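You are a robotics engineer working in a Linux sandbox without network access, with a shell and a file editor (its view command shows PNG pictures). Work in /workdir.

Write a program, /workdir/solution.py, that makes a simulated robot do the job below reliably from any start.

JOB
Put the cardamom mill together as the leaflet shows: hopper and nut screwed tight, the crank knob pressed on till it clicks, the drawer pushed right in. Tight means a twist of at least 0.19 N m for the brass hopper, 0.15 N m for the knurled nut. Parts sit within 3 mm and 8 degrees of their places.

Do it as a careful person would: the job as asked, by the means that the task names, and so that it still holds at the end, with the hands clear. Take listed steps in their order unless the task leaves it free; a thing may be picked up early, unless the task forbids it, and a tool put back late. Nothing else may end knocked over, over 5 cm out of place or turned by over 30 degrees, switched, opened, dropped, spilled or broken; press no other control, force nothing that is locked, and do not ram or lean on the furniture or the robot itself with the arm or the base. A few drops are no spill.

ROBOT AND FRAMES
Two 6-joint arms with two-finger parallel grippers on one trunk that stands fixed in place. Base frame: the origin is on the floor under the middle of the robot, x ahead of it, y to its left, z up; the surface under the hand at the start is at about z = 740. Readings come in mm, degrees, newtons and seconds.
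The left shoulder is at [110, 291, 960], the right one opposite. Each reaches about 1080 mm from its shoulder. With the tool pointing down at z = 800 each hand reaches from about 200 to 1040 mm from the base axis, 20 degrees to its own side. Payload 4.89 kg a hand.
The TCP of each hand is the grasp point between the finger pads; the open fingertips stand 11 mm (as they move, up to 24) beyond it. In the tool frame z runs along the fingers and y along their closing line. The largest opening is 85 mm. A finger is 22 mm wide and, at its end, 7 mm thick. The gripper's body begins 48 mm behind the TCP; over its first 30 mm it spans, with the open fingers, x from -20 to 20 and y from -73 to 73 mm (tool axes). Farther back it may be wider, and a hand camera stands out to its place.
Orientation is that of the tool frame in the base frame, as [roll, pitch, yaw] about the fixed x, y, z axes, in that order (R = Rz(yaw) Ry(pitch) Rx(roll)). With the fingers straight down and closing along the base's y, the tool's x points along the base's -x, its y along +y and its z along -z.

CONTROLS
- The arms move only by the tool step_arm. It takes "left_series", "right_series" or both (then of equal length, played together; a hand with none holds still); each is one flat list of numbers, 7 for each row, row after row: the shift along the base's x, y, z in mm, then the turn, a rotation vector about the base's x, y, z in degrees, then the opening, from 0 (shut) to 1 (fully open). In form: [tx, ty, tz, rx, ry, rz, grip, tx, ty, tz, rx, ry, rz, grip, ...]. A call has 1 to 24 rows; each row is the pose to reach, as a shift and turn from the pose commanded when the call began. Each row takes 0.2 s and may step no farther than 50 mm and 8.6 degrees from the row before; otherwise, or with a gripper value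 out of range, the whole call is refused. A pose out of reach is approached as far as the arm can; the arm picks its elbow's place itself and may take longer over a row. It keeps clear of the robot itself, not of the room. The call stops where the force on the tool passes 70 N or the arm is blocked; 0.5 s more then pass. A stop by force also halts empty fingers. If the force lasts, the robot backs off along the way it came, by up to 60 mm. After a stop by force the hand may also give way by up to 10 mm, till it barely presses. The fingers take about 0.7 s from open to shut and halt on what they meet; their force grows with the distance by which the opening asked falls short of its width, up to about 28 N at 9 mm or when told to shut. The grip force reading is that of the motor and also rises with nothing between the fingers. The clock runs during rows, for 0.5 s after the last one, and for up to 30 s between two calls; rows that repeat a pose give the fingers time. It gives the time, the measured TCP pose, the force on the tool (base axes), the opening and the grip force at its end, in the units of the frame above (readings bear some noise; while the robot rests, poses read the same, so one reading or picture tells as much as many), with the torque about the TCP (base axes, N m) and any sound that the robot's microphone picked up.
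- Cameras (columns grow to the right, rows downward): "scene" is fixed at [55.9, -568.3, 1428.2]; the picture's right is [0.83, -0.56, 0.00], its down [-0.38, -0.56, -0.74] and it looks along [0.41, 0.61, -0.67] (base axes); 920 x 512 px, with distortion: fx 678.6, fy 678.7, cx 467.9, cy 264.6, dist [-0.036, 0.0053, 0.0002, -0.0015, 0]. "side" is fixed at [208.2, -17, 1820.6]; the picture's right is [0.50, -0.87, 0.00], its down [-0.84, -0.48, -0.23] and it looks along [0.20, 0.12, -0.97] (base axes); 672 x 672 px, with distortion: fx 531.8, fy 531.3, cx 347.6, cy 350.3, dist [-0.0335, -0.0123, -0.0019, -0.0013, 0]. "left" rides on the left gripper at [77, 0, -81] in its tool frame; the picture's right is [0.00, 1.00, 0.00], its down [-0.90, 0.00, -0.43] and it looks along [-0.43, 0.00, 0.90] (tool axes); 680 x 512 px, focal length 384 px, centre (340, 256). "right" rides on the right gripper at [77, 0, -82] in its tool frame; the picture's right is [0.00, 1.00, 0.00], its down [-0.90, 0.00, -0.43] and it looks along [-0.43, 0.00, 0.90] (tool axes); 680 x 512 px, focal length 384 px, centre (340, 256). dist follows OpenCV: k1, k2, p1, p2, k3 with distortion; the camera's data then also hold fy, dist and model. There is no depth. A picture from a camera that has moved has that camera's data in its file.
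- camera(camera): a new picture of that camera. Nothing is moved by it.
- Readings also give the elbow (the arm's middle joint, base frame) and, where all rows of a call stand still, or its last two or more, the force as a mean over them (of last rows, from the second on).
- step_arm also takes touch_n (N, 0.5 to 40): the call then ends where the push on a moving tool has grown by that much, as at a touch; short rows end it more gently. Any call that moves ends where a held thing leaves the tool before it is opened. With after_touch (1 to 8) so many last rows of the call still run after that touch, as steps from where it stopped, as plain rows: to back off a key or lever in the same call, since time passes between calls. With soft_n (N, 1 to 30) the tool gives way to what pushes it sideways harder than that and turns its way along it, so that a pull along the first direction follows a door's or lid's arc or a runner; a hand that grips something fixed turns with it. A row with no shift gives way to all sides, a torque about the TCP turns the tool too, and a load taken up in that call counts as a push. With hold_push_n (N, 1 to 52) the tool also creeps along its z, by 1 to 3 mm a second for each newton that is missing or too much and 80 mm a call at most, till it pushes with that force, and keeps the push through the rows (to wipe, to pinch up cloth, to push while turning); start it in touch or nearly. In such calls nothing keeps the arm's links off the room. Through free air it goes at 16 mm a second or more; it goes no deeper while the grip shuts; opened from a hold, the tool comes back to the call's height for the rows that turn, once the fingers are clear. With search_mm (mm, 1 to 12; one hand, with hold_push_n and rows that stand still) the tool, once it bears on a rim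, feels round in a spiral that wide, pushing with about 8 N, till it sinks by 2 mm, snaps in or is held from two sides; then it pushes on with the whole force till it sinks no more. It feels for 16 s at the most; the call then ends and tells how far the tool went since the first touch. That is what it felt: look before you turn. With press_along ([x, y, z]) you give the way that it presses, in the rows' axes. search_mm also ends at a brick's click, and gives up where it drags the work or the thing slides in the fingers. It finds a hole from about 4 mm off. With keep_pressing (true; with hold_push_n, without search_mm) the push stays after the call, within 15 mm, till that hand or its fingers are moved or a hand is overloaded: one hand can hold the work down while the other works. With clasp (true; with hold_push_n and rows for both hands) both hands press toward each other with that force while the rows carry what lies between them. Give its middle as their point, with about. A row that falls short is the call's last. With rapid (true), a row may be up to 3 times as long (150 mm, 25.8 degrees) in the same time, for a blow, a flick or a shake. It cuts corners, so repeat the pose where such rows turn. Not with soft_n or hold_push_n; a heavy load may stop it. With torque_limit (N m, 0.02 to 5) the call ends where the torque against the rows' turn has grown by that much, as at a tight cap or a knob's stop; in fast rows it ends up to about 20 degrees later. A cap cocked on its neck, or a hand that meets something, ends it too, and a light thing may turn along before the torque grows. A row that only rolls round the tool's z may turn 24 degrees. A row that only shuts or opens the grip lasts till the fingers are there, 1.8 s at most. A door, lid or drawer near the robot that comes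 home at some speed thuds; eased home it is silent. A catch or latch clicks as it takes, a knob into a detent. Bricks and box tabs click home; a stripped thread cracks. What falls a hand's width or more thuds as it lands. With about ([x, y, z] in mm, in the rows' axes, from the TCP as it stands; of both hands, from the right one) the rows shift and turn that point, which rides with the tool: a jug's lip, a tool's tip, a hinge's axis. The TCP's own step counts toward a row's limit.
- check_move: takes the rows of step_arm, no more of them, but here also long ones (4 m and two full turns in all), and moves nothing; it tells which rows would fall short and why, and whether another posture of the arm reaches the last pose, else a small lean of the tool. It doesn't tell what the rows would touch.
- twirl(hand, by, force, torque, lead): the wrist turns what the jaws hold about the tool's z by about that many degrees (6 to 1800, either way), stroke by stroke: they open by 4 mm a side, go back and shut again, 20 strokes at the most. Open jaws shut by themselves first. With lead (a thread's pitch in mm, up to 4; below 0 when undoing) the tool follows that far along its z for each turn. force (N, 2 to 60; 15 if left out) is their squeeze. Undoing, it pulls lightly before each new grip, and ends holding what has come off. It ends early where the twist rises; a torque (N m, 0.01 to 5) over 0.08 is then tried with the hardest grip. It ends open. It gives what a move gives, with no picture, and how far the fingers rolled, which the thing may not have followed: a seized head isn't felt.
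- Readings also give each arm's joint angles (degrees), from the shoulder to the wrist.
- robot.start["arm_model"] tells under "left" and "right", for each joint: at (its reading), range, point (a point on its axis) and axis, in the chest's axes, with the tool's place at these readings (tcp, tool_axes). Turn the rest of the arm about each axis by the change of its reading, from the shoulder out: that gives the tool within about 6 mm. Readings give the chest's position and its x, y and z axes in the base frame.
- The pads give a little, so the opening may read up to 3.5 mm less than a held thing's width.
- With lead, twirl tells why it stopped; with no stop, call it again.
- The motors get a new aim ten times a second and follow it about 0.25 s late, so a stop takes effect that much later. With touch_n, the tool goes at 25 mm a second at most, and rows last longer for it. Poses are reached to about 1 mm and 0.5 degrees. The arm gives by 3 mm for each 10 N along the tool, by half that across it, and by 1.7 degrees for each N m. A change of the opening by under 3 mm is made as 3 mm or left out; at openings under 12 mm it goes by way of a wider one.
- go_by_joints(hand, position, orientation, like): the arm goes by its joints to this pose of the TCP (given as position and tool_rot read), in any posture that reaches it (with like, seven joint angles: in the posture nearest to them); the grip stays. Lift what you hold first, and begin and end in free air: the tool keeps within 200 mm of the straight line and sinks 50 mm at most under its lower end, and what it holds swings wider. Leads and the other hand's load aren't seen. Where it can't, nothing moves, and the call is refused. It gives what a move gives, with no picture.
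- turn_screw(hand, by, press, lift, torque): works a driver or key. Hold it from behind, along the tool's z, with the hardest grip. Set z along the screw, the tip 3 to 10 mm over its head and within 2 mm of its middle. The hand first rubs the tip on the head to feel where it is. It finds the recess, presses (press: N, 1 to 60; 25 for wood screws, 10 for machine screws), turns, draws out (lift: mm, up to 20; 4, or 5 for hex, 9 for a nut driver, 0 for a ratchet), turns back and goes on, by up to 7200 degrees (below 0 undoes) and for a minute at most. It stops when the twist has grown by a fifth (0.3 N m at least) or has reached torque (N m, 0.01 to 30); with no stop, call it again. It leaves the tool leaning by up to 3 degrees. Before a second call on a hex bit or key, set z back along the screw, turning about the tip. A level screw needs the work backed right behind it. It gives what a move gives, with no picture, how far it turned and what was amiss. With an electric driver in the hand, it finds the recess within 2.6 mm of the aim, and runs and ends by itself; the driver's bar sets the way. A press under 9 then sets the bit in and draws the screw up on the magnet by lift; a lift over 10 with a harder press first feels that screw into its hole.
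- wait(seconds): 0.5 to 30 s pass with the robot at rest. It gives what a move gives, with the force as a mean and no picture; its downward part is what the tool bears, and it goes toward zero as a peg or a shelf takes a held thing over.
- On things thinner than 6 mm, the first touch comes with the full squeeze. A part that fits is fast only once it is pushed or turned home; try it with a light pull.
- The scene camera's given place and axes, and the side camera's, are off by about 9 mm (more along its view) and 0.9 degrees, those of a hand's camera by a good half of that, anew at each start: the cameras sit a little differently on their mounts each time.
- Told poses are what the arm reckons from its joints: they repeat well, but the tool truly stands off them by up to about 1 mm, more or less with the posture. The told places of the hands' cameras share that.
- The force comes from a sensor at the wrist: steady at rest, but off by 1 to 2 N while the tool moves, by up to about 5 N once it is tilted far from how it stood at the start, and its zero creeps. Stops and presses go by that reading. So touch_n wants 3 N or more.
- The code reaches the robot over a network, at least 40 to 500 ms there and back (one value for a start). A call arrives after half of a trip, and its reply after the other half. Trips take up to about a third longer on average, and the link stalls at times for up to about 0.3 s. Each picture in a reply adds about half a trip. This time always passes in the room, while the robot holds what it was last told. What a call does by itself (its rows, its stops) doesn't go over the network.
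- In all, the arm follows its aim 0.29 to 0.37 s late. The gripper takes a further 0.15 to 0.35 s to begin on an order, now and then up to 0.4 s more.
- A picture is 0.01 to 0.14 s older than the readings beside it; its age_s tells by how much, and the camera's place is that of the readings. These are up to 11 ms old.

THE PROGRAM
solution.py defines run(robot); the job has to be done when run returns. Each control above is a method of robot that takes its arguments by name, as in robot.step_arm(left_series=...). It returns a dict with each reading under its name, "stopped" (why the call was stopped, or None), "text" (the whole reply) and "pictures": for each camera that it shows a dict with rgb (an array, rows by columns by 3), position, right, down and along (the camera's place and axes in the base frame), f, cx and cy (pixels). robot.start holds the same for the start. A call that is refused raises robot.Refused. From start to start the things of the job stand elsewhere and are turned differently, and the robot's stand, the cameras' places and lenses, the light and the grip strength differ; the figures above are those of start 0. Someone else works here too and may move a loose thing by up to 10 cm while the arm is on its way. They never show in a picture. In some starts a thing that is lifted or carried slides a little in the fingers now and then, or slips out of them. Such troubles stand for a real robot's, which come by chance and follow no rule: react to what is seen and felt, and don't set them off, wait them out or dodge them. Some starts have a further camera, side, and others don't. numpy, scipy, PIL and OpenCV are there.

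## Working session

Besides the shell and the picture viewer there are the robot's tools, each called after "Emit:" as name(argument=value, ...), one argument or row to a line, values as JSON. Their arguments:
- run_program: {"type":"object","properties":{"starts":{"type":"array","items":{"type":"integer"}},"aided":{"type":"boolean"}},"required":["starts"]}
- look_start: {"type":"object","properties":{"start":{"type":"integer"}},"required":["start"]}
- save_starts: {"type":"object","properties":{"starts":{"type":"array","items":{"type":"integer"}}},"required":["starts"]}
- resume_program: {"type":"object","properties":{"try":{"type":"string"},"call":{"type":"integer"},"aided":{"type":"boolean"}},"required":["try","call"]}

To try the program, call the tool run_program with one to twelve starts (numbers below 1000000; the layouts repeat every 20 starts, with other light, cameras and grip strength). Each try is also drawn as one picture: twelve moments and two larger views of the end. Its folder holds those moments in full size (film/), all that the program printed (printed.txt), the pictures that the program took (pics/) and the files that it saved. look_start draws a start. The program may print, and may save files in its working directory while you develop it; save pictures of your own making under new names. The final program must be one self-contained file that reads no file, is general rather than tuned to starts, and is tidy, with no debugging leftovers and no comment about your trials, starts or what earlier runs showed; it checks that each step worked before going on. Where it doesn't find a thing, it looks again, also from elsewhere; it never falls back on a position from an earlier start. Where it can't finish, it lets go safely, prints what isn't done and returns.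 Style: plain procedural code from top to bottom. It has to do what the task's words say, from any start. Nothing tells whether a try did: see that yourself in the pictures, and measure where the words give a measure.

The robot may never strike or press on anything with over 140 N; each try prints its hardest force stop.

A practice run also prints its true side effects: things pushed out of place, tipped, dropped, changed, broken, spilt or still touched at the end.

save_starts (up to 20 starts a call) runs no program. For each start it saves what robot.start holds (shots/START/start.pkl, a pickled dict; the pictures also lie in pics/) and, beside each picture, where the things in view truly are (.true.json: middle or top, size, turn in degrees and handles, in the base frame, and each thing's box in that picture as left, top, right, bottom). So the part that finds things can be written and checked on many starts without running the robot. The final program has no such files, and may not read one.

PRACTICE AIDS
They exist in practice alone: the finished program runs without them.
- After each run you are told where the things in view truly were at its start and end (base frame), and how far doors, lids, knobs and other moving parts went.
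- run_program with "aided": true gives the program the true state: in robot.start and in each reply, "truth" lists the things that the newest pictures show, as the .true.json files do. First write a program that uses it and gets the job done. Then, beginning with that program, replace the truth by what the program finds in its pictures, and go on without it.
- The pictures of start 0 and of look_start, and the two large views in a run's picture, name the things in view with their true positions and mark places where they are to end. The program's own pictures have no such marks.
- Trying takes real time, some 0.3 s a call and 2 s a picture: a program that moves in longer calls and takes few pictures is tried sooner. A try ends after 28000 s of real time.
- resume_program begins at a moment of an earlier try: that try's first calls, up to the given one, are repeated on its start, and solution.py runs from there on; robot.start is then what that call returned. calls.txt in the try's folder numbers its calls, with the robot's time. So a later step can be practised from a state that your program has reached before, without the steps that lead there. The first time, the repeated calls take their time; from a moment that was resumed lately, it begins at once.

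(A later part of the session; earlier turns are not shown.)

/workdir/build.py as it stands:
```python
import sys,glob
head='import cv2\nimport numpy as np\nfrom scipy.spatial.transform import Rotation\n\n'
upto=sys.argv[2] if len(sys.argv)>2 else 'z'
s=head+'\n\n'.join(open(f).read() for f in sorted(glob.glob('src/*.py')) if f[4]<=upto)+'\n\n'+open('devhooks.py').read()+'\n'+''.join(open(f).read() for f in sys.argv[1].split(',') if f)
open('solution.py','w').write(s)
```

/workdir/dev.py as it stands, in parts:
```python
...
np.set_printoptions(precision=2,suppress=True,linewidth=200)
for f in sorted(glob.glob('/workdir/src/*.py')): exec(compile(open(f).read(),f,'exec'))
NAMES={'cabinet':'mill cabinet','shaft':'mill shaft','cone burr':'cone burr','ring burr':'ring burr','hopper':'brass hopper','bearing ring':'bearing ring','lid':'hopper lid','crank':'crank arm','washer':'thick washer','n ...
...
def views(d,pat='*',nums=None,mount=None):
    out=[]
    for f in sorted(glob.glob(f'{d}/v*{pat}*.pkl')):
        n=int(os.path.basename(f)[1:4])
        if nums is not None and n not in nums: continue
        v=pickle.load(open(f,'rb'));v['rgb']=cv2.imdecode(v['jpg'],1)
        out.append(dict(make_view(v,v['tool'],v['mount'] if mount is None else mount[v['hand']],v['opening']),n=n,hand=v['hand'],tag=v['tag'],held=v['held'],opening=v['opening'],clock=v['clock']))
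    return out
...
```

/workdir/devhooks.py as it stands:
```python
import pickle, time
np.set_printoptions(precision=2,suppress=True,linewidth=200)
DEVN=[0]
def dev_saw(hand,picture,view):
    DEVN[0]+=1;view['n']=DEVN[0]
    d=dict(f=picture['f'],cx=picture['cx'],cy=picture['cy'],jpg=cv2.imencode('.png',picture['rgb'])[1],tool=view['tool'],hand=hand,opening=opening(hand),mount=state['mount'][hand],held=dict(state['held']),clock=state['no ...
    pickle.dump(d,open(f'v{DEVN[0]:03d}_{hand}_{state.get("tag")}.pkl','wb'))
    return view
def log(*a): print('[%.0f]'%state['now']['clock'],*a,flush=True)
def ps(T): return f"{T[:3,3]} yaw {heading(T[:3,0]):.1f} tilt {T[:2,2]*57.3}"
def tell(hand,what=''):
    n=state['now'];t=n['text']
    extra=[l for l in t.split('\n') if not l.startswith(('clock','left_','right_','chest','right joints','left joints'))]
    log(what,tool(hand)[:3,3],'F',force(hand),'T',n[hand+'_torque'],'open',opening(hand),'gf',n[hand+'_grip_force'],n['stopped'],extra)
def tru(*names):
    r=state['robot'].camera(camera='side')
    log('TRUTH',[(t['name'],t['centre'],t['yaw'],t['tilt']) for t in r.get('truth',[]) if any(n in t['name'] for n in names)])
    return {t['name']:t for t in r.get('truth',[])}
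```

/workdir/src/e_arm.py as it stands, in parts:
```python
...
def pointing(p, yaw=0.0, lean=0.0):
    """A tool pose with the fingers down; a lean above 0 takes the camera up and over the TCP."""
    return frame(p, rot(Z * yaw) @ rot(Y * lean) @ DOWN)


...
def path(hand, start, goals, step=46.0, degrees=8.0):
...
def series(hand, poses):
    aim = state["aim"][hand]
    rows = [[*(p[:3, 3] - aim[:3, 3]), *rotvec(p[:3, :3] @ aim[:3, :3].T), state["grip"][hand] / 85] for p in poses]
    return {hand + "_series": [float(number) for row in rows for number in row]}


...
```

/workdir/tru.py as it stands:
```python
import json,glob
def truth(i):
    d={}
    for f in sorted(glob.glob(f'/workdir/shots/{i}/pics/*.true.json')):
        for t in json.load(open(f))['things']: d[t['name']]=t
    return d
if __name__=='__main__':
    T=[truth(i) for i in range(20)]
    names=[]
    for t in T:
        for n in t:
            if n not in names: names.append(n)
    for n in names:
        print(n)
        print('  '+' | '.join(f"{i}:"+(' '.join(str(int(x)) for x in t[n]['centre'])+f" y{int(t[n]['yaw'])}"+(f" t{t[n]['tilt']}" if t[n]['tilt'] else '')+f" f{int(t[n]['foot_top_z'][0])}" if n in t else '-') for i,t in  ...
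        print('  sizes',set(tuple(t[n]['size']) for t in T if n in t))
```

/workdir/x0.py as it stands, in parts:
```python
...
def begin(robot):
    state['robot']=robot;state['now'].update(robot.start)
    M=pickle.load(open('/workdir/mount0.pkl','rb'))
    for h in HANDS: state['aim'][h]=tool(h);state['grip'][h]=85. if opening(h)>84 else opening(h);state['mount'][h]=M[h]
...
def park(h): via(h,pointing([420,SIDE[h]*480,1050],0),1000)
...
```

Emit:
resume_program(
  try="010_start0",
  call=90,
  aided=true,
)

```text
start 0: the program ran to its end; ended at 344 s after 59 calls; force stops 0; side effects: mill crank is still touched; picture: runs/012_start0/film.png
truly, at the start (base frame, mm): mill cabinet middle [482.0, 92.0, 783.0], turned -84.0 degrees; mill shaft middle [515.0, -83.0, 815.0], turned -90.0 degrees; cone burr middle [578.0, -221.0, 753.0], turned -50.0 degrees; ring burr middle [544.0, 286.0, 761.0], turned -132.0 degrees; bearing ring middle [438.0, 275.0, 757.0], turned -95.0 degrees; hopper lid middle [304.0, 429.0, 755.0], turned -54.0 degrees; crank arm middle [368.0, -220.0, 760.0], turned 47.0 degrees; thick washer middle [365.0, -83.0, 760.0], turned -90.0 degrees; mill drawer middle [268.0, 311.0, 767.0], turned 116.0 degrees; brass hopper middle [508.0, 477.0, 769.0], turned -60.0 degrees; knurled nut middle [429.0, -100.0, 757.0], turned 13.0 degrees; crank knob middle [440.0, -167.0, 767.0], turned 90.0 degrees; leaflet middle [721.0, 98.0, 873.0], turned -83.0 degrees; draining board middle [405.0, -125.0, 753.0], turned -90.0 degrees; bamboo board middle [405.0, 335.0, 745.0], turned -90.0 degrees
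truly, at the end (base frame, mm): mill cabinet middle [483.0, 92.0, 783.0], turned -85.0 degrees; mill shaft middle [483.0, 93.0, 861.0], turned -86.0 degrees; cone burr middle [483.0, 93.0, 829.0], turned -26.0 degrees; ring burr middle [483.0, 92.0, 827.0], turned 95.0 degrees; bearing ring middle [483.0, 93.0, 875.0], turned -84.0 degrees; hopper lid middle [304.0, 429.0, 755.0], turned -54.0 degrees; crank arm middle [486.0, 59.0, 912.0], turned -87.0 degrees; thick washer middle [365.0, -83.0, 760.0], turned -90.0 degrees; mill drawer middle [268.0, 311.0, 767.0], turned 116.0 degrees; brass hopper middle [483.0, 92.0, 845.0], turned 10.0 degrees; knurled nut middle [429.0, -100.0, 757.0], turned 13.0 degrees; crank knob middle [440.0, -167.0, 767.0], turned 90.0 degrees; leaflet middle [721.0, 98.0, 873.0], turned -83.0 degrees; draining board middle [405.0, -125.0, 753.0], turned -90.0 degrees; bamboo board middle [405.0, 335.0, 745.0], turned -90.0 degrees
 (row 1: the arm would meet the robot's body; short by 7.0 mm and 0.0 degrees)"]
[292] lid in hand [ 8.56  6.27 69.54] moved [-0.36 -0.02 -0.04] [-0.19  0.06 -0.  ] 0.12 view 10
[292] shaft [ 0.95 -1.07 56.04] yaw -1.7 tilt [-1.15  0.46] tip [ -1.65  -0.03 185.51] 0.26
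[295] hover [487.1  84.  996.8] F [-0.4  0.1 -0.1] T [-0.03, -0.06, 0.0] open 0.0 gf 22.5 None []
[301] down [487.1  83.  949.3] F [-0.3 -0.1  0.8] T [0.01, -0.03, 0.0] open 0.0 gf 22.5 stopped in row 19 (left hand): the force on the tool changed by as much as was asked; the commanded pose now lies on the row's line, as far along as the tool got ["stopped in row 19 (left hand): the force on the tool changed by as much as was asked; the commanded pose now lies on the row's line, as far along as the tool got"]
[301] [ -0.82  -0.01 140.53]
[304] opened [487.1  83.  949.3] F [-0.7 -0.2 -0.2] T [0.03, -0.11, -0.01] open 75.1 gf 0.1 None []
[305] TRUTH [('mill cabinet', [483.0, 92.0, 783.0], -85.0, 0), ('mill shaft', [483.0, 93.0, 861.0], -86.0, 1), ('bearing ring', [483.0, 93.0, 875.0], -84.0, 0), ('hopper lid', [304.0, 429.0, 755.0], -54.0, 0)]
[310] checkpoint lid
[317] crank seen [ 345.   -241.64  742.87] yaw 46.7 tilt [ -1.23 -10.94] 0.67
[323] at grasp [ 344.7 -245.9  766.4] F [-0.2 -0.1 -0.1] T [0.03, -0.01, 0.03] open 38.0 gf 0.2 None []
[326] closed [ 344.6 -246.   766.8] F [0.2 0.1 1.5] T [-0.05, 0.03, 0.05] open 20.0 gf 27.6 None []
[328] lifted [ 344.5 -246.   797.1] F [ 0.6 -0.8 -0.5] T [0.11, 0.09, 0.04] open 20.0 gf 27.5 None []
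[336] crank in hand [ 0.71  0.3  23.94] moved [-0.25  0.36  0.38] [ 1.76 -0.14  0.31] 0.73 view 16
[336] shaft [ 1.26 -2.14 56.08] yaw -3.1 tilt [-1.52  1.51] tip [ -2.18   1.28 185.49] 0.42
[338] hover [484.9  93.6 951.1] F [ 0.1 -0.4  0.4] T [0.06, 0.03, -0.02] open 20.0 gf 28.2 None []
[342] down [484.5  93.1 924.1] F [-0.4 -0.7  1.5] T [0.1, -0.01, 0.0] open 20.0 gf 28.1 stopped in row 12 (right hand): the force on the tool changed by as much as was asked; the commanded pose now lies on the row's line, as far along as the tool got ["stopped in row 12 (right hand): the force on the tool changed by as much as was asked; the commanded pose now lies on the row's line, as far along as the tool got"]
[342] [ -1.46   1.05 160.92]
[342] checkpoint crank_down
[342] TRUTH [('mill cabinet', [483.0, 92.0, 783.0], -85.0, 0), ('mill shaft', [483.0, 93.0, 861.0], -86.0, 1), ('crank arm', [486.0, 59.0, 912.0], -87.0, 1), ('crank knob', [440.0, -167.0, 767.0], 90.0, 0)]
```

```bash
cd /workdir && cut -c1-230 runs/012_start0/printed.txt | head -30; cat > /tmp/a.py <<'EOF'
import sys;sys.path.insert(0,'/workdir')
from dev import *
V=views('runs/012_start0')
ims=[cv2.putText(v['rgb'].copy(),str(v['n']),(10,30),0,1,(255,255,0),2) for v in V if v['n'] in (1,4,5,6,7,9,16,17,18)]
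im=np.vstack([np.hstack(ims[i:i+3]) for i in (0,3,6)])
cv2.imwrite('v/a.png',im[...,::-1])
EOF
python3 /tmp/a.py; cat geo.py
```

```text
[232] hopper [ 0.05  0.07 76.95] 0.7034134839205779
[240] bearing ring seen [438.08 275.45 749.64] yaw -94.8 tilt [ 0.07 -0.04] 0.69
[246] at grasp [437.8 275.8 775.8] F [-0.1 -0.2  0. ] T [0.04, -0.03, 0.0] open 75.1 gf 0.0 None []
[250] closed [437.8 275.7 776. ] F [-0.1  0.1  0.2] T [-0.01, -0.01, 0.0] open 56.8 gf 28.1 None []
[252] lifted [438.4 275.4 805.7] F [-0.4 -0.3 -0.8] T [0.05, -0.07, -0.02] open 56.8 gf 27.7 None []
[256] bearing ring in hand [ 0.17  0.23 26.46] moved [-0.01 -0.44 -0.1 ] [0.19 0.19 0.05] 0.64 view 4
[256] shaft [-0.47 -0.56 56.03] yaw -1.6 tilt [ 0.33 -0.06] tip [  0.27  -0.7  185.53] 0.51
[259] hover [482.7  91.8 954.2] F [-0.3  0.2 -0.6] T [-0.05, -0.04, 0.01] open 56.8 gf 27.3 None []
[266] down [482.4  91.7 894.4] F [0. 0. 0.] T [0.01, -0.02, 0.02] open 56.8 gf 27.9 stopped in row 3 (left hand): the force on the tool changed by as much as was asked; the commanded pose now lies on the row's line, as far along a
[266] [  0.5   -0.68 128.7 ]
[269] opened [482.4  91.7 894.4] F [-0.3 -0.2 -0.3] T [0.04, -0.04, 0.01] open 74.8 gf 0.1 None []
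[271] TRUTH [('mill cabinet', [483.0, 92.0, 783.0], -85.0, 0), ('mill shaft', [482.0, 92.0, 861.0], -86.0, 0), ('bearing ring', [482.0, 91.0, 875.0], -84.0, 0), ('hopper lid', [304.0, 429.0, 755.0], -54.0, 0)]
[280] SHORT [312.4 422.9 819.9] F [-0.2 -0.5 -0.4] T [0.09, -0.03, 0.0] open 74.8 gf 0.0 None ["left hand out of reach, approached as far as the arm can: row 3 (row 3: the arm would meet the robot's body; short by 10.0 mm and 0.0 
[280] lid seen [303.79 429.18 750.39] yaw -54.0 tilt [0.06 0.09] 0.75
[283] at grasp [312.4 422.9 819.9] F [-0.1 -0.5 -0.3] T [0.09, -0.02, 0.0] open 74.8 gf 0.0 None ["left hand out of reach, approached as far as the arm can: row 1 (row 1: the arm would meet the robot's body; short by 13.0 mm and 0
[287] closed [312.  423.2 819.9] F [-0.3 -0.5 -0.1] T [0.09, -0.05, 0.0] open 0.0 gf 22.4 None []
[288] lifted [312.  423.2 819.9] F [-0.2 -0.6 -0.5] T [0.1, -0.03, 0.0] open 0.0 gf 21.8 None ["left hand out of reach, approached as far as the arm can: row 1 (row 1: the arm would meet the robot's body; short by 7.0 mm and 0.0 d
[292] lid in hand [ 8.56  6.27 69.54] moved [-0.36 -0.02 -0.04] [-0.19  0.06 -0.  ] 0.12 view 10
[292] shaft [ 0.95 -1.07 56.04] yaw -1.7 tilt [-1.15  0.46] tip [ -1.65  -0.03 185.51] 0.26
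[295] hover [487.1  84.  996.8] F [-0.4  0.1 -0.1] T [-0.03, -0.06, 0.0] open 0.0 gf 22.5 None []
[301] down [487.1  83.  949.3] F [-0.3 -0.1  0.8] T [0.01, -0.03, 0.0] open 0.0 gf 22.5 stopped in row 19 (left hand): the force on the tool changed by as much as was asked; the commanded pose now lies on the row's line, as far al
[301] [ -0.82  -0.01 140.53]
[304] opened [487.1  83.  949.3] F [-0.7 -0.2 -0.2] T [0.03, -0.11, -0.01] open 75.1 gf 0.1 None []
[305] TRUTH [('mill cabinet', [483.0, 92.0, 783.0], -85.0, 0), ('mill shaft', [483.0, 93.0, 861.0], -86.0, 1), ('bearing ring', [483.0, 93.0, 875.0], -84.0, 0), ('hopper lid', [304.0, 429.0, 755.0], -54.0, 0)]
[310] checkpoint lid
[317] crank seen [ 345.   -241.64  742.87] yaw 46.7 tilt [ -1.23 -10.94] 0.67
[323] at grasp [ 344.7 -245.9  766.4] F [-0.2 -0.1 -0.1] T [0.03, -0.01, 0.03] open 38.0 gf 0.2 None []
[326] closed [ 344.6 -246.   766.8] F [0.2 0.1 1.5] T [-0.05, 0.03, 0.05] open 20.0 gf 27.6 None []
[328] lifted [ 344.5 -246.   797.1] F [ 0.6 -0.8 -0.5] T [0.11, 0.09, 0.04] open 20.0 gf 27.5 None []
[336] crank in hand [ 0.71  0.3  23.94] moved [-0.25  0.36  0.38] [ 1.76 -0.14  0.31] 0.73 view 16
import numpy as np, pickle, cv2
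from PIL import Image, ImageDraw
def proj(pic,P):
    P=np.asarray(P,float)-pic['position']
    z=P@pic['along']
    return np.stack([pic['cx']+pic['f']*(P@pic['right'])/z,pic['cy']+pic['f']*(P@pic['down'])/z],-1)
def ray(pic,uv):
    uv=np.asarray(uv,float)
    return pic['along']+((uv[...,:1]-pic['cx'])*pic['right']+(uv[...,1:]-pic['cy'])*pic['down'])/pic['f']
def onz(pic,uv,z):
    d=ray(pic,uv); return pic['position']+d*((z-pic['position'][2])/d[...,2:])
def virt(pic,c,half,n=400,up=None):
    # virtual camera from the same place aimed at c; scale is true at c
    c=np.array(c,float);a=c-pic['position'];a/=np.linalg.norm(a)
    r=-pic['right']-a*(-pic['right']@a);r/=np.linalg.norm(r);d=np.cross(a,r)
    g=np.linspace(-half,half,n)
    P=c+g[None,:,None]*r+g[:,None,None]*d
    uv=proj(pic,P).astype(np.float32)
    return cv2.remap(pic['rgb'],uv[...,0],uv[...,1],cv2.INTER_CUBIC)
def tile(ims,nc,out,labels=None,gamma=1.0):
    h=max(i.shape[0] for i in ims);w=max(i.shape[1] for i in ims)
    M=Image.new('RGB',(w*nc,h*((len(ims)+nc-1)//nc)))
    for k,im in enumerate(ims):
        if im.ndim==2: im=np.dstack([im]*3)
        im=Image.fromarray((255*(np.clip(im,0,255)/255.)**gamma).astype(np.uint8))
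        if labels: ImageDraw.Draw(im).text((3,3),labels[k],fill=(0,255,255))
        M.paste(im,((k%nc)*w,(k//nc)*h))
    M.save(out)
```

View /workdir/v/a.png

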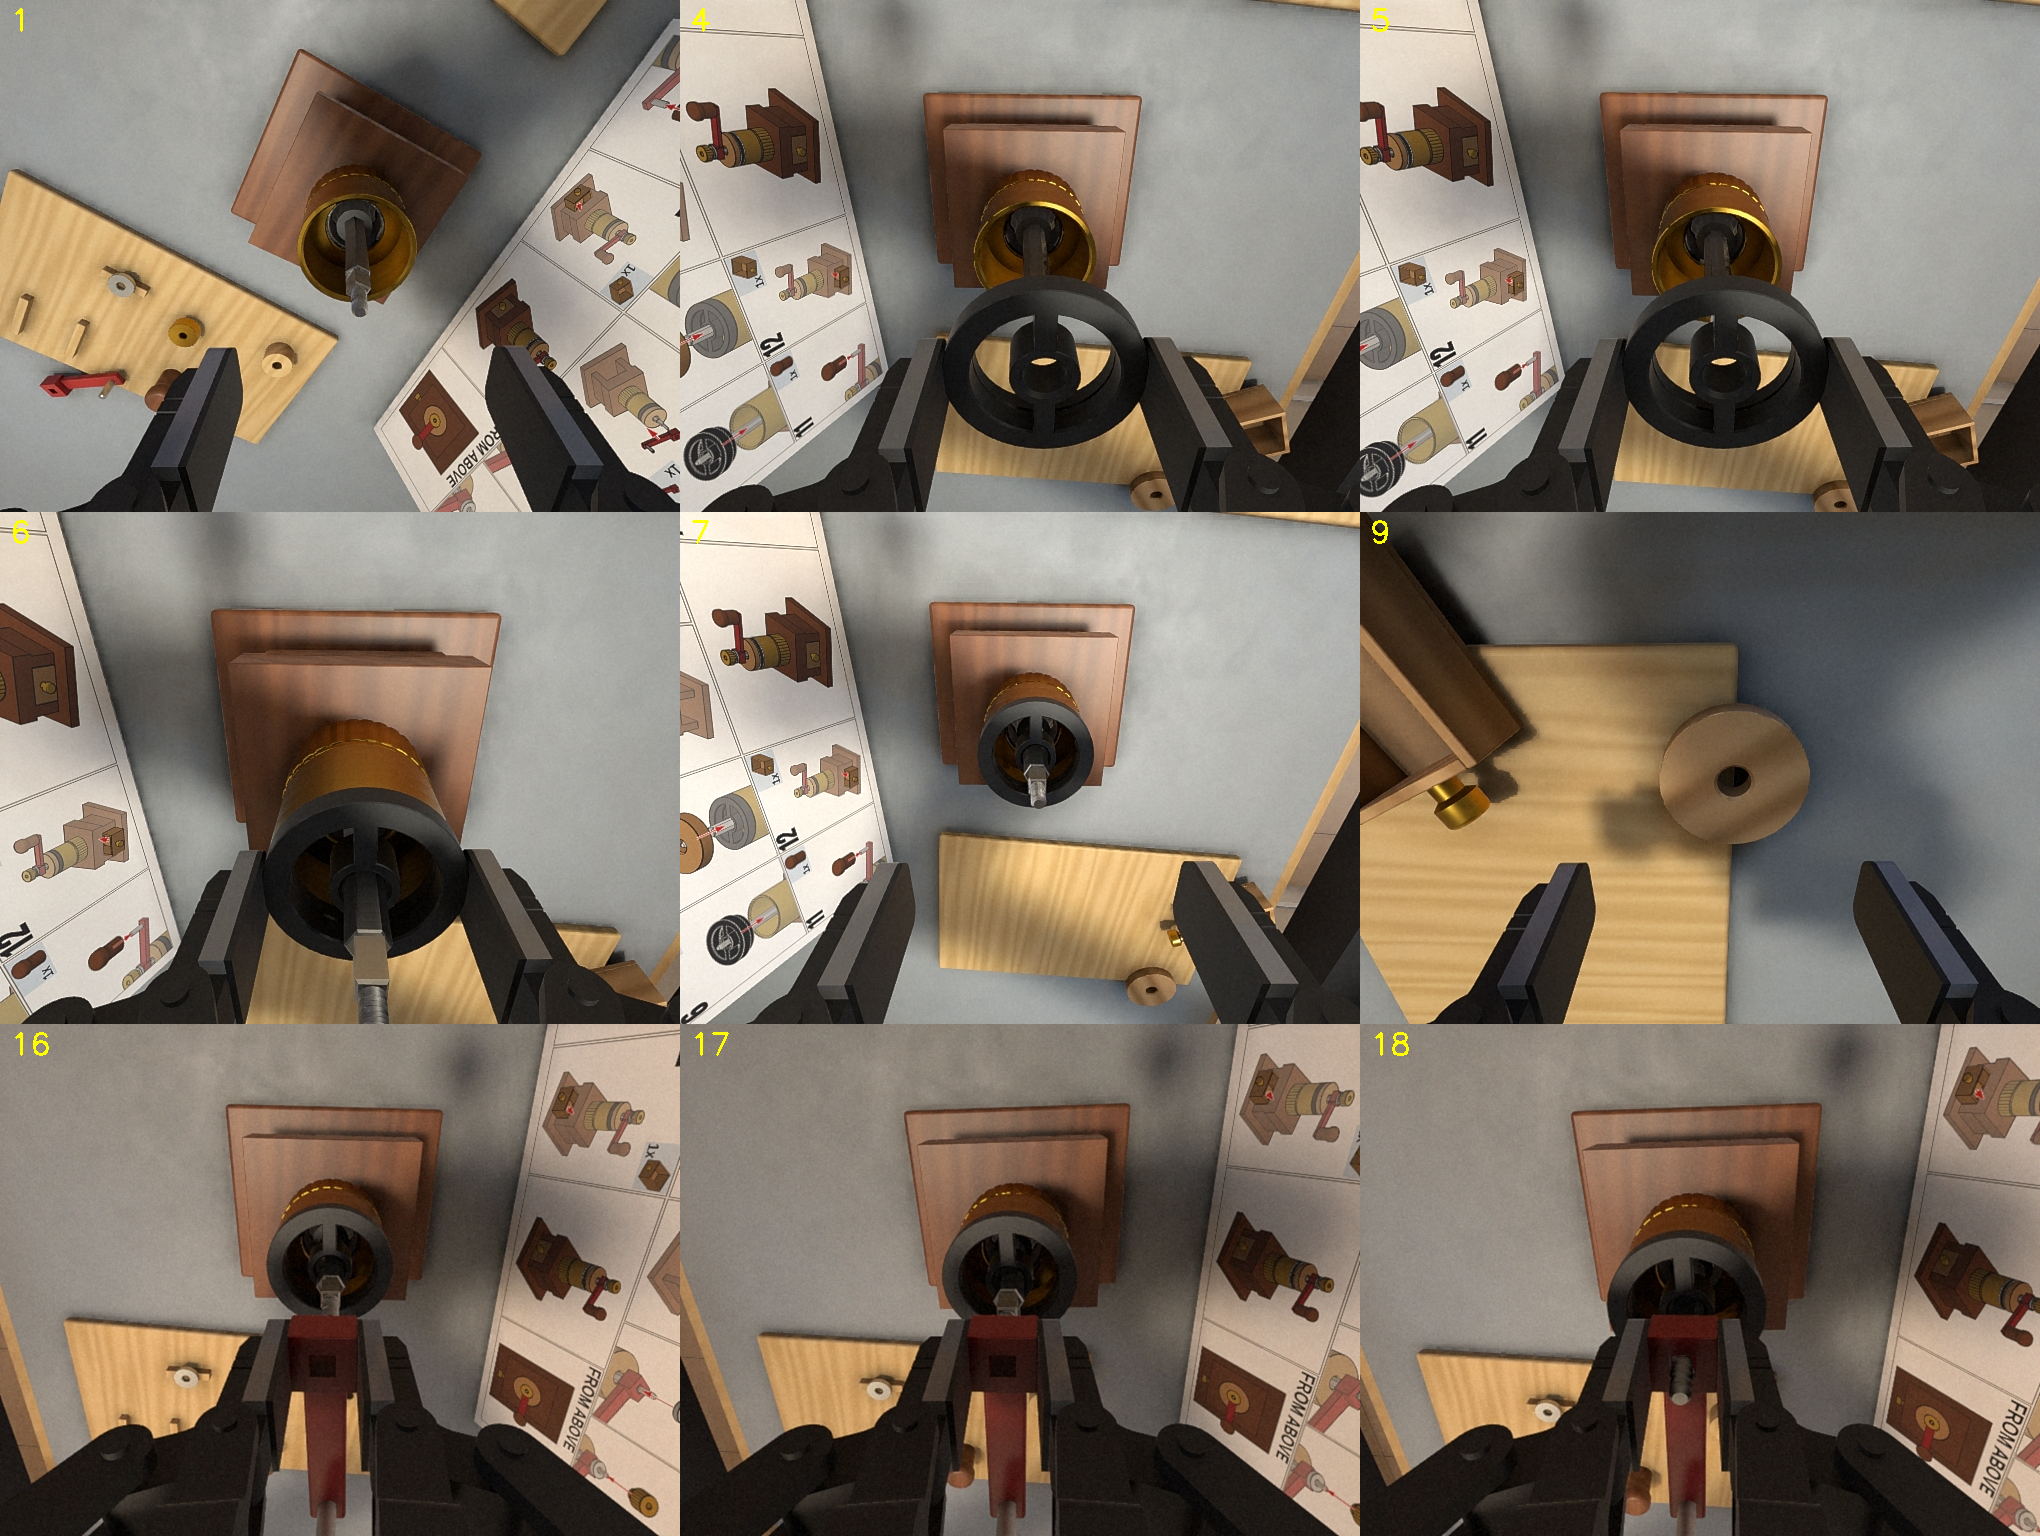

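```bash
cd /workdir && cat tru.py; cat > /tmp/a.py <<'EOF'
import sys;sys.path.insert(0,'/workdir')
from dev import *
import matplotlib
EOF
python3 /tmp/a.py; python3 tru.py | cut -c1-420
```

```text
import json,glob
def truth(i):
    d={}
    for f in sorted(glob.glob(f'/workdir/shots/{i}/pics/*.true.json')):
        for t in json.load(open(f))['things']: d[t['name']]=t
    return d
if __name__=='__main__':
    T=[truth(i) for i in range(20)]
    names=[]
    for t in T:
        for n in t:
            if n not in names: names.append(n)
    for n in names:
        print(n)
        print('  '+' | '.join(f"{i}:"+(' '.join(str(int(x)) for x in t[n]['centre'])+f" y{int(t[n]['yaw'])}"+(f" t{t[n]['tilt']}" if t[n]['tilt'] else '')+f" f{int(t[n]['foot_top_z'][0])}" if n in t else '-') for i,t in enumerate(T)))
        print('  sizes',set(tuple(t[n]['size']) for t in T if n in t))
mill cabinet
  0:482 92 783 y-84 f740 | 1:484 44 783 y174 f740 | 2:535 24 783 y10 f740 | 3:677 -21 783 y67 f740 | 4:493 -4 783 y-161 f740 | 5:533 -39 783 y-62 f740 | 6:604 -51 783 y-87 f740 | 7:570 8 783 y-117 f740 | 8:522 62 783 y-6 f740 | 9:598 -5 783 y-65 f740 | 10:515 33 783 y3 f740 | 11:475 -41 783 y-33 f740 | 12:725 7 783 y173 f740 | 13:618 28 783 y-170 f740 | 14:511 4 783 y-84 f740 | 15:504 84 783 y-129 f740 | 16:538 -111 
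  sizes {(130.0, 150.0, 86.0)}
mill shaft
  0:515 -83 815 y-90 f750 | 1:515 -133 815 y-90 f750 | 2:550 -147 815 y-93 f750 | 3:715 -183 815 y-90 f750 | 4:515 -183 815 y-90 f750 | 5:565 -233 815 y-90 f750 | 6:615 -183 815 y-90 f750 | 7:615 -183 815 y-90 f750 | 8:515 -83 815 y-90 f750 | 9:615 -183 815 y-90 f750 | 10:531 -140 815 y-93 f750 | 11:515 -233 815 y-90 f750 | 12:715 -183 815 y-90 f750 | 13:615 -133 815 y-90 f750 | 14:565 -183 815 y-90 f750 | 15:568 -92
  sizes {(10.0, 12.0, 130.0)}
cone burr
  0:578 -221 753 y-50 f740 | 1:389 -239 763 y-95 f750 | 2:417 -297 751 y172 t100 f731 | 3:705 -352 753 y105 f740 | 4:366 -332 753 y6 f740 | 5:414 -383 753 y-131 f740 | 6:542 -323 753 y-2 f740 | 7:639 -278 763 y-95 f750 | 8:473 -246 753 y-47 f740 | 9:583 -271 763 y-124 f750 | 10:350 -272 758 y-28 t28 f738 | 11:445 -381 753 y26 f740 | 12:485 -324 753 y164 f740 | 13:499 -280 753 y-16 f740 | 14:489 -344 751 y169 t100 f73
  sizes {(27.0, 25.0, 26.0)}
ring burr
  0:544 286 761 y-132 f750 | 1:516 254 761 y93 f750 | 2:556 267 761 y-165 f750 | 3:714 188 761 y-88 f750 | 4:562 168 759 y-155 t23 f737 | 5:662 225 751 y-5 f740 | 6:700 323 751 y135 f740 | 7:671 280 751 y44 f740 | 8:563 456 751 y-167 f740 | 9:684 266 751 y-90 f740 | 10:590 362 751 y-83 f740 | 11:541 166 761 y41 f750 | 12:718 175 761 y76 f750 | 13:666 228 757 y115 t21 f737 | 14:622 329 756 y-138 t17 f737 | 15:549 340 
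  sizes {(48.0, 39.0, 22.0)}
bearing ring
  0:438 275 757 y-95 f750 | 1:416 233 757 y-91 f750 | 2:404 233 757 y-78 f750 | 3:642 213 757 y7 f750 | 4:442 183 757 y-59 f750 | 5:467 163 757 y173 f750 | 6:489 204 757 y82 f750 | 7:490 189 757 y-100 f750 | 8:273 345 757 y-97 f750 | 9:553 176 757 y-69 f750 | 10:437 219 757 y-20 f750 | 11:425 137 757 y-90 f750 | 12:623 186 757 y-90 f750 | 13:540 262 757 y15 f750 | 14:339 138 757 y-154 f750 | 15:397 265 757 y92 f750 |
  sizes {(57.0, 57.0, 14.0)}
hopper lid
  0:304 429 755 y-54 f750 | 1:406 314 755 y-22 f750 | 2:406 431 745 y-5 f740 | 3:607 314 755 y-13 f750 | 4:383 308 755 y110 f750 | 5:347 250 755 y-59 f750 | 6:415 342 753 y-53 t17 f736 | 7:477 398 745 y104 f740 | 8:465 505 745 y-48 f740 | 9:580 378 745 y93 f740 | 10:410 453 745 y29 f740 | 11:371 356 745 y-14 f740 | 12:621 348 751 y-92 t12 f740 | 13:494 345 755 y171 f750 | 14:417 407 745 y69 f740 | 15:466 436 753 y-15
  sizes {(57.0, 57.0, 10.0)}
crank arm
  0:368 -220 760 y47 t12 f740 | 1:304 -279 759 y-126 t10 f740 | 2:614 -249 757 y-51 t9 f740 | 3:515 -324 752 y1 f740 | 4:312 -286 762 y-106 f750 | 5:530 -389 758 y98 t8 f740 | 6:477 -339 758 y-103 t8 f740 | 7:460 -344 752 y10 f740 | 8:556 -224 752 y0 f740 | 9:503 -305 762 y-84 f750 | 10:560 -277 752 y15 f740 | 11:379 -384 758 y-77 t9 f740 | 12:772 -327 752 y2 f740 | 13:386 -263 762 y-33 f750 | 14:407 -328 752 y175 f7
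  sizes {(88.0, 20.0, 24.0)}
thick washer
  0:365 -83 760 y-90 f758 | 1:365 -133 760 y-90 f758 | 2:400 -140 760 y-93 f758 | 3:565 -183 760 y-90 f758 | 4:365 -183 760 y-90 f758 | 5:415 -233 760 y-90 f758 | 6:465 -183 760 y-90 f758 | 7:465 -183 760 y-90 f758 | 8:365 -83 760 y-90 f758 | 9:465 -183 760 y-90 f758 | 10:381 -133 760 y-93 f758 | 11:365 -233 760 y-90 f758 | 12:565 -183 760 y-90 f758 | 13:465 -133 760 y-90 f758 | 14:415 -183 760 y-90 f758 | 15:418 -95
  sizes {(22.0, 22.0, 4.0)}
mill drawer
  0:268 311 767 y116 f750 | 1:276 206 767 y72 f750 | 2:326 363 767 y1 f750 | 3:487 222 767 y151 f750 | 4:267 148 767 y-94 f750 | 5:323 117 767 y-96 f750 | 6:388 218 767 y95 f750 | 7:364 229 767 y-147 f750 | 8:305 231 766 y-161 t9 f740 | 9:398 225 767 y57 f750 | 10:275 222 767 y-166 f750 | 11:304 182 767 y28 f750 | 12:503 168 767 y-4 f750 | 13:391 285 767 y-166 f750 | 14:477 178 767 y15 f750 | 15:320 420 767 y-145 f75
  sizes {(56.0, 98.0, 35.0)}
brass hopper
  0:508 477 769 y-60 f740 | 1:502 325 779 y89 f750 | 2:565 396 776 y-20 t16 f738 | 3:712 281 779 y92 f750 | 4:519 258 779 y83 f750 | 5:551 332 769 y-49 f740 | 6:569 351 774 y-81 t11 f739 | 7:590 266 779 y80 f750 | 8:510 380 779 y90 f750 | 9:610 280 779 y90 f750 | 10:482 308 779 y-165 f750 | 11:481 320 769 y161 f740 | 12:708 279 779 y90 f750 | 13:576 376 776 y-77 t17 f738 | 14:513 293 779 y135 f750 | 15:566 476 769 y1
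  sizes {(58.0, 58.0, 58.0)}
knurled nut
  0:429 -100 757 y13 f750 | 1:412 -142 757 y-155 f750 | 2:452 -143 757 y-137 f750 | 3:566 -251 757 y-50 f750 | 4:434 -215 757 y-172 f750 | 5:490 -233 757 y90 f750 | 6:512 -214 757 y-19 f750 | 7:556 -217 757 y79 f750 | 8:403 -155 757 y10 f750 | 9:527 -224 757 y168 f750 | 10:427 -173 757 y173 f750 | 11:440 -233 757 y90 f750 | 12:605 -259 757 y9 f750 | 13:541 -167 757 y-107 f750 | 14:490 -183 757 y90 f750 | 15:493 -94 7
  sizes {(26.0, 26.0, 15.0)}
crank knob
  0:440 -167 767 y90 f750 | 1:400 -284 753 y180 t83 f732 | 2:471 -228 767 y87 f750 | 3:643 -321 758 y-86 t115 f737 | 4:476 -323 757 y-85 t113 f737 | 5:474 -339 763 y-60 t83 f742 | 6:540 -267 767 y90 f750 | 7:506 -273 763 y-58 t84 f748 | 8:395 -244 753 y140 t83 f732 | 9:554 -339 753 y-90 t83 f732 | 10:439 -331 753 y110 t83 f732 | 11:440 -317 767 y90 f750 | 12:611 -338 753 y-154 t83 f732 | 13:549 -230 763 y-92 t84 f748
  sizes {(28.0, 28.0, 34.0)}
leaflet
  0:721 98 873 y-83 f740 | 1:718 124 873 y-101 f740 | 2:787 45 873 y-89 f740 | 3:- | 4:742 -5 873 y-96 f740 | 5:758 -38 873 y-91 f740 | 6:806 -32 873 y-90 f740 | 7:845 -83 873 y-71 f740 | 8:742 45 873 y-95 f740 | 9:855 -22 873 y-82 f740 | 10:754 69 873 y-83 f740 | 11:709 22 873 y-96 f740 | 12:- | 13:838 138 873 y-88 f740 | 14:739 -55 873 y-89 f740 | 15:798 63 873 y-97 f740 | 16:801 -167 873 y-82 f740 | 17:754 -78 873
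  sizes {(420.0, 193.0, 265.0)}
draining board
  0:405 -125 753 y-90 f740 | 1:405 -175 753 y-90 f740 | 2:438 -184 753 y-93 f740 | 3:605 -225 753 y-90 f740 | 4:405 -225 753 y-90 f740 | 5:455 -275 753 y-90 f740 | 6:505 -225 753 y-90 f740 | 7:505 -225 753 y-90 f740 | 8:405 -125 753 y-90 f740 | 9:505 -225 753 y-90 f740 | 10:419 -177 753 y-93 f740 | 11:405 -275 753 y-90 f740 | 12:605 -225 753 y-90 f740 | 13:505 -175 753 y-90 f740 | 14:455 -225 753 y-90 f740 | 15:459 -
  sizes {(170.0, 300.0, 27.0)}
bamboo board
  0:405 335 745 y-90 f740 | 1:396 281 745 y-91 f740 | 2:455 285 745 y-90 f740 | 3:608 233 745 y-88 f740 | 4:- | 5:452 187 745 y-85 f740 | 6:495 232 745 y-95 f740 | 7:479 240 745 y-100 f740 | 8:405 335 745 y-90 f740 | 9:505 235 745 y-90 f740 | 10:405 285 745 y-90 f740 | 11:405 185 745 y-90 f740 | 12:603 234 745 y-90 f740 | 13:506 270 745 y-93 f740 | 14:456 224 745 y-87 f740 | 15:455 335 745 y-90 f740 | 16:455 135 745 
  sizes {(190.0, 300.0, 10.0)}Traceback (most recent call last):
  File "/tmp/a.py", line 3, in <module>
    import matplotlib
ModuleNotFoundError: No module named 'matplotlib'
```

```bash
cd /workdir && cat > x6.py <<'EOF'
def run(robot):
    begin(robot);park('right');h='left'
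    print(robot.start['arm_model'])
    def chk(poses):
        r=robot.check_move(**series(h,poses));return r
    r=chk([pointing([304,429,770],0)]);print({k:v for k,v in r.items() if k!='pictures'})
    for yaw in range(-140,210,35):
        r=chk([pointing([304,429,900],yaw),pointing([304,429,770],yaw)]);print(yaw,r['text'])
    for lean in (-30,-20,-10,10,20,30):
        r=chk([pointing([304,429,900],0,lean),pointing([304,429,770],0,lean)]);print('lean',lean,r['text'])
    r=chk([pointing([500,429,770],y) for y in range(0,250,15)]);print(r['text'])
    r=chk([pointing([x,429,770],0) for x in range(400,200,-10)]);print(r['text'])
EOF
python3 build.py x0.py,x6.py
```

```text
(no output)
```

Emit:
run_program(
  starts=[0],
  aided=true,
)

```text
start 0: the program ran to its end; ended at 14 s after 20 calls; force stops 0; side effects: none; picture: runs/013_start0/film.png
truly, at the start (base frame, mm): mill cabinet middle [482.0, 92.0, 783.0], turned -84.0 degrees; mill shaft middle [515.0, -83.0, 815.0], turned -90.0 degrees; cone burr middle [578.0, -221.0, 753.0], turned -50.0 degrees; ring burr middle [544.0, 286.0, 761.0], turned -132.0 degrees; bearing ring middle [438.0, 275.0, 757.0], turned -95.0 degrees; hopper lid middle [304.0, 429.0, 755.0], turned -54.0 degrees; crank arm middle [368.0, -220.0, 760.0], turned 47.0 degrees; thick washer middle [365.0, -83.0, 760.0], turned -90.0 degrees; mill drawer middle [268.0, 311.0, 767.0], turned 116.0 degrees; brass hopper middle [508.0, 477.0, 769.0], turned -60.0 degrees; knurled nut middle [429.0, -100.0, 757.0], turned 13.0 degrees; crank knob middle [440.0, -167.0, 767.0], turned 90.0 degrees; leaflet middle [721.0, 98.0, 873.0], turned -83.0 degrees; draining board middle [405.0, -125.0, 753.0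], turned -90.0 degrees; bamboo board middle [405.0, 335.0, 745.0], turned -90.0 degrees
truly, at the end (base frame, mm): mill cabinet middle [482.0, 92.0, 783.0], turned -84.0 degrees; mill shaft middle [515.0, -83.0, 815.0], turned -90.0 degrees; cone burr middle [578.0, -221.0, 753.0], turned -50.0 degrees; ring burr middle [544.0, 286.0, 761.0], turned -132.0 degrees; bearing ring middle [438.0, 275.0, 757.0], turned -95.0 degrees; hopper lid middle [304.0, 429.0, 755.0], turned -54.0 degrees; crank arm middle [368.0, -220.0, 760.0], turned 47.0 degrees; thick washer middle [365.0, -83.0, 760.0], turned -90.0 degrees; mill drawer middle [268.0, 311.0, 767.0], turned 116.0 degrees; brass hopper middle [508.0, 477.0, 769.0], turned -60.0 degrees; knurled nut middle [429.0, -100.0, 757.0], turned 13.0 degrees; crank knob middle [440.0, -167.0, 767.0], turned 90.0 degrees; bamboo board middle [405.0, 335.0, 745.0], turned -90.0 degrees
0, 0.0] degrees about the base axes)
35 left hand would fall short: row 2 (row 2: the arm would meet the robot's body; short by 61.0 mm and 0.0 degrees; no clear posture reaches the last pose from here; it does with the tool turned by [-12.0, -9.0, 0.0] degrees about the base axes)
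70 left hand would fall short: row 2 (row 2: the arm would meet the robot's body; short by 61.0 mm and 0.0 degrees; no clear posture reaches the last pose from here; it does with the tool turned by [-14.0, 5.0, 0.0] degrees about the base axes)
105 left hand would fall short: row 2 (row 2: the arm would meet the robot's body; short by 61.0 mm and 0.0 degrees; no clear posture reaches the last pose from here; it does with the tool turned by [-13.0, 7.0, 0.0] degrees about the base axes)
140 left hand would fall short: row 2 (row 2: the arm would meet the robot's body; short by 61.0 mm and 0.0 degrees; no clear posture reaches the last pose from here; it does with the tool turned by [11.0, -10.0, 0.0] degrees about the base axes)
175 left hand would fall short: row 2 (row 2: the arm would meet the robot's body; short by 61.0 mm and 0.0 degrees; no clear posture reaches the last pose from here; it does with the tool turned by [15.0, -1.0, 0.0] degrees about the base axes)
lean -30 left hand would fall short: row 1, 2 (row 1: the arm would meet the robot's body; short by 64.0 mm and 5.0 degrees; no clear posture reaches the last pose from here; it does with the tool turned by [-18.0, 21.0, -11.0] degrees about the base axes)
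lean -20 left hand would fall short: row 1, 2 (row 1: the arm would meet the robot's body; short by 36.0 mm and 2.0 degrees; no clear posture reaches the last pose from here; it does with the tool turned by [-10.0, 11.0, -4.0] degrees about the base axes)
lean -10 left hand would fall short: row 2 (row 2: the arm would meet the robot's body; short by 112.0 mm and 0.0 degrees; another posture of the arm reaches the last pose)
lean 10 every row is in reach
lean 20 every row is in reach
lean 30 every row is in reach
left hand would fall short: row 14 (row 14: joint 6 at its end (1 is at the shoulder); short by 1.0 mm and 8.0 degrees; another posture of the arm reaches the last pose)
left hand would fall short: row 8, 9, 10, 11, 12, 13, 14, 15, 16, 17, 18, 19, 20 (row 8: the arm would meet the robot's body; short by 4.0 mm and 0.0 degrees; no clear posture reaches the last pose from here; it does with the tool turned by [0.0, 15.0, 0.0] degrees about the base axes)
```

```bash
cd /workdir && cat runs/013_start0/printed.txt | cut -c1-2500
```

```text
{'left': {'at': [-21.39, 8.05, 0.0, 87.13, 95.19, 90.0, -21.37], 'range': [[-170.0, 170.0], [-95.0, 112.0], [0.0, 0.0], [2.0, 164.0], [-66.0, 273.0], [-170.0, 170.0], [-175.0, 175.0]], 'point': [[60.0, 420.0, 0.0], [110.3, 291.5, 0.0], [110.3, 291.5, 0.0], [118.0, 435.2, 420.8], [481.5, 577.6, 385.4], [527.8, 459.3, 385.4], [621.0, 495.8, 285.4]], 'axis': [[0.0, 0.0, -1.0], [-0.3647, 0.9311, 0.0], [0.0, 0.0, 0.0], [-0.3647, 0.9311, 0.0], [0.3647, -0.9311, 0.0], [0.9311, 0.3647, 0.0001], [-0.0001, 0.0, 1.0]], 'slides': [False, False, False, False, False, False, False], 'tcp': [621.0, 495.8, 143.3], 'tool_axes': [[-1.0, -0.0002, -0.0001], [-0.0002, 1.0, 0.0], [0.0001, 0.0, -1.0]]}, 'right': {'at': [21.75, 13.4, 0.0, 84.8, 98.18,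 89.96, 21.79], 'range': [[-170.0, 170.0], [-95.0, 112.0], [0.0, 0.0], [2.0, 164.0], [-66.0, 273.0], [-170.0, 170.0], [-175.0, 175.0]], 'point': [[60.0, -420.0, 0.0], [8.9, -291.8, 0.0], [8.9, -291.8, 0.0], [148.9, -377.0, 413.4], [509.2, -233.2, 357.6], [462.2, -115.3, 357.6], [555.0, -78.1, 257.6]], 'axis': [[0.0, 0.0, 1.0], [-0.3706, 0.9288, 0.0], [0.0, 0.0, 0.0], [-0.3706, 0.9288, 0.0], [0.3706, -0.9288, 0.0], [-0.9288, -0.3706, 0.0002], [-0.0005, 0.0006, -1.0]], 'slides': [False, False, False, False, False, False, False], 'tcp': [554.9, -78.1, 115.5], 'tool_axes': [[-1.0, 0.0006, 0.0005], [0.0006, 1.0, 0.0006], [-0.0005, 0.0006, -1.0]]}}
{'stopped': None, 'text': "left hand would fall short: row 1 (row 1: the arm would meet the robot's body; short by 33.0 mm and 0.0 degrees; no clear posture reaches the last pose from here; it does with the tool turned by [-11.0, 11.0, 0.0] degrees about the base axes)", 'left hand would fall short': "row 1 (row 1: the arm would meet the robot's body; short by 33.0 mm and 0.0 degrees; no clear posture reaches the last pose from here; it does with the tool turned by [-11.0, 11.0, 0.0] degrees about the base axes)", 'truth': [{'name': 'mill cabinet', 'centre': [482.0, 92.0, 783.0], 'size': [130.0, 150.0, 86.0], 'yaw': -84.0, 'tilt': 0, 'foot_top_z': [740.0, 826.0]}, {'name': 'mill shaft', 'centre': [515.0, -83.0, 815.0], 'size': [10.0, 12.0, 130.0], 'yaw': -90.0, 'tilt': 0, 'foot_top_z': [750.0, 879.0]}, {'name': 'cone burr', 'centre': [578.0, -221.0, 753.0], 'size': [27.0, 25.0, 26.0], 'yaw': -50.0, 'tilt': 0, 'foot_top_z': [740.0, 766.0]}, {'name': 'ring burr', 'centre': [544.0, 286.0, 761.0], 'size': [48.0, 39.0, 22.0], 'yaw': -132.0, 'tilt': 0, 'foot_top_z': [750.0, 772.0]}, {'name': 'bearing ring', 'centre': [438.0, 275.0, 757.0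], 'size': [57.0, 57.0, 14.0], 'yaw': -95.0, 'tilt': 0, 'foot_top_z': [750.0, 764.0]}, {'name': 'hopper lid', 'centre': [304.0, 429.0, 755.0], 'size': [57.0, 57.0, 10.0], 'yaw': -54.0, 'tilt': 0, 'foot_top_z': [750.0, 760.0]}, {'name': 'crank arm', 'centre': [368.0, -220.0, 760.0], 'size': [88.0, 20.0, 24.0], 'yaw': 47.0, 'tilt': 12, 'foot_top_z': [740.0, 780.0]}, {'name': 'thick washer', 'centre': [365.0, -83.0, 760.0], 'size': [22.0, 22.0, 4.0], 'yaw': -90.0, 'tilt': 0, 'foot_top_z': [758.0, 762.0]}, {'name': 'mill drawer', 'centre': [268.0, 311.0, 767.0], 'size': [56.0, 98.0, 35.0], 'yaw': 116.0, 'tilt': 0, 'foot_top_z': [750.0, 785.0]}, {'name': 'brass hopper', 'centre': [508.0, 477.0, 769.0], 'size': [58.0, 58.0, 58.0], 'yaw': -60.0, 'tilt': 0, 'foot_top_z': [740.0, 798.0]}, {'name': 'knurled nut', 'centre': [429.0, -100.0, 757.0], 'size': [26.0, 26.0, 15.0], 'yaw': 13.0, 'tilt': 0, 'foot_top_z': [750.0, 765.0]}, {'name': 'crank knob', 'centre': [440.0, -167.0, 767.0], 'size': [28.0, 28.0, 34.0], 'yaw': 90.0, 'tilt': 0, 'foot_top_z': [750.0, 784.0]}, {'name': 'bamboo board', 'centre': [405.0, 335.0, 745.0], 'size': [190.0, 300.0, 10.0], 'yaw': -90.0, 'tilt': 0, 'foot_top_z': [740.0, 750.0]}]}
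-140 left hand would fall short: row 2 (row 2: the arm would meet the robot's body; short by 61.0 mm and 0.0 degrees; no clear posture reaches the last pose from here; it does with the tool turned by [11.0, 10.0, 0.0] degrees about the base axes)
-105 left hand would fall short: row 2 (row 2: the arm would meet the robot's body; short by 61.0 mm and 0.0 degrees; no clear posture reaches the last pose from here; it does with the tool turned by [4.0, 14.0, 0.0] degrees about the base axes)
-70 left hand would fall short: row 2 (row 2: the arm would meet the robot's body; short by 61.0 mm and 0.0 degrees; no clear posture reaches the last pose from here; it does with the tool turned by [-5.0, 14.0, 0.0] degrees about the base axes)
-35 left hand would fall short: row 2 (row 2: the arm would meet the robot's body; short by 61.0 mm and 0.0 degrees; no clear posture reaches the last pose from here; it does with the tool turned by [-12.0, 9.0, 0.0] degrees about the base axes)
0 left hand would fall short: row 2 (row 2: the arm would meet the robot's body; short by 61.0 mm and 0.0 degrees; no clear posture reaches the last pose from here; it does with the tool turned by [-11.0, 11.0, 0.0] degrees about the base axes)
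35 left hand would fall short: row 2 (row 2: the arm would meet the robot's body; short by 61.0 mm and 0.0 degrees; no clear posture reaches the last pose from here; it does with the tool turned by [-12.0, -9.0, 0.0] degrees about the base axes)
70 left hand would fall short: row 2 (row 2: the arm would meet the robot's body; short by 61.0 mm and 0.0 degrees; no clear posture reaches the last pose from here; it does with the tool turned by [-14.0, 5.0, 0.0] degrees about the base axes)
105 left hand would fall short: row 2 (row 2: the arm would meet the robot's body; short by 61.0 mm and 0.0 degrees; no clear posture reaches the last pose from here; it does with the tool turned by [-13.0, 7.0, 0.0] degrees about the base axes)
140 left hand would fall short: row 2 (row 2: the arm would meet the robot's body; short by 61.0 mm and 0.0 degrees; no clear posture reaches the last pose from here; it does with the tool turned by [11.0, -10.0, 0.0] degrees about the base axes)
175 left hand would fall short: row 2 (row 2: the arm would meet the robot's body; short by 61.0 mm and 0.0 degrees; no clear posture reaches the last pose from here; it does with the tool turned by [15.0, -1.0, 0.0] degrees about the base axes)
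lean -30 left hand would fall short: row 1, 2 (row 1: the arm would meet the robot's body; short by 64.0 mm and 5.0 degrees; no clear posture reaches the last pose from here; it does with the tool turned by [-18.0, 21.0, -11.0] degrees about the base axes)
lean -20 left hand would fall short: row 1, 2 (row 1: the arm would meet the robot's body; short by 36.0 mm and 2.0 degrees; no clear posture reaches the last pose from here; it does with the tool turned by [-10.0, 11.0, -4.0] degrees about the base axes)
lean -10 left hand would fall short: row 2 (row 2: the arm would meet the robot's body; short by 112.0 mm and 0.0 degrees; another posture of the arm reaches the last pose)
lean 10 every row is in reach
lean 20 every row is in reach
lean 30 every row is in reach
left hand would fall short: row 14 (row 14: joint 6 at its end (1 is at the shoulder); short by 1.0 mm and 8.0 degrees; another posture of the arm reaches the last pose)
left hand would fall short: row 8, 9, 10, 11, 12, 13, 14, 15, 16, 17, 18, 19, 20 (row 8: the arm would meet the robot's body; short by 4.0 mm and 0.0 degrees; no clear posture reaches the last pose from here; it does with the tool turned by [0.0, 15.0, 0.0] degrees about the base axes)
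```

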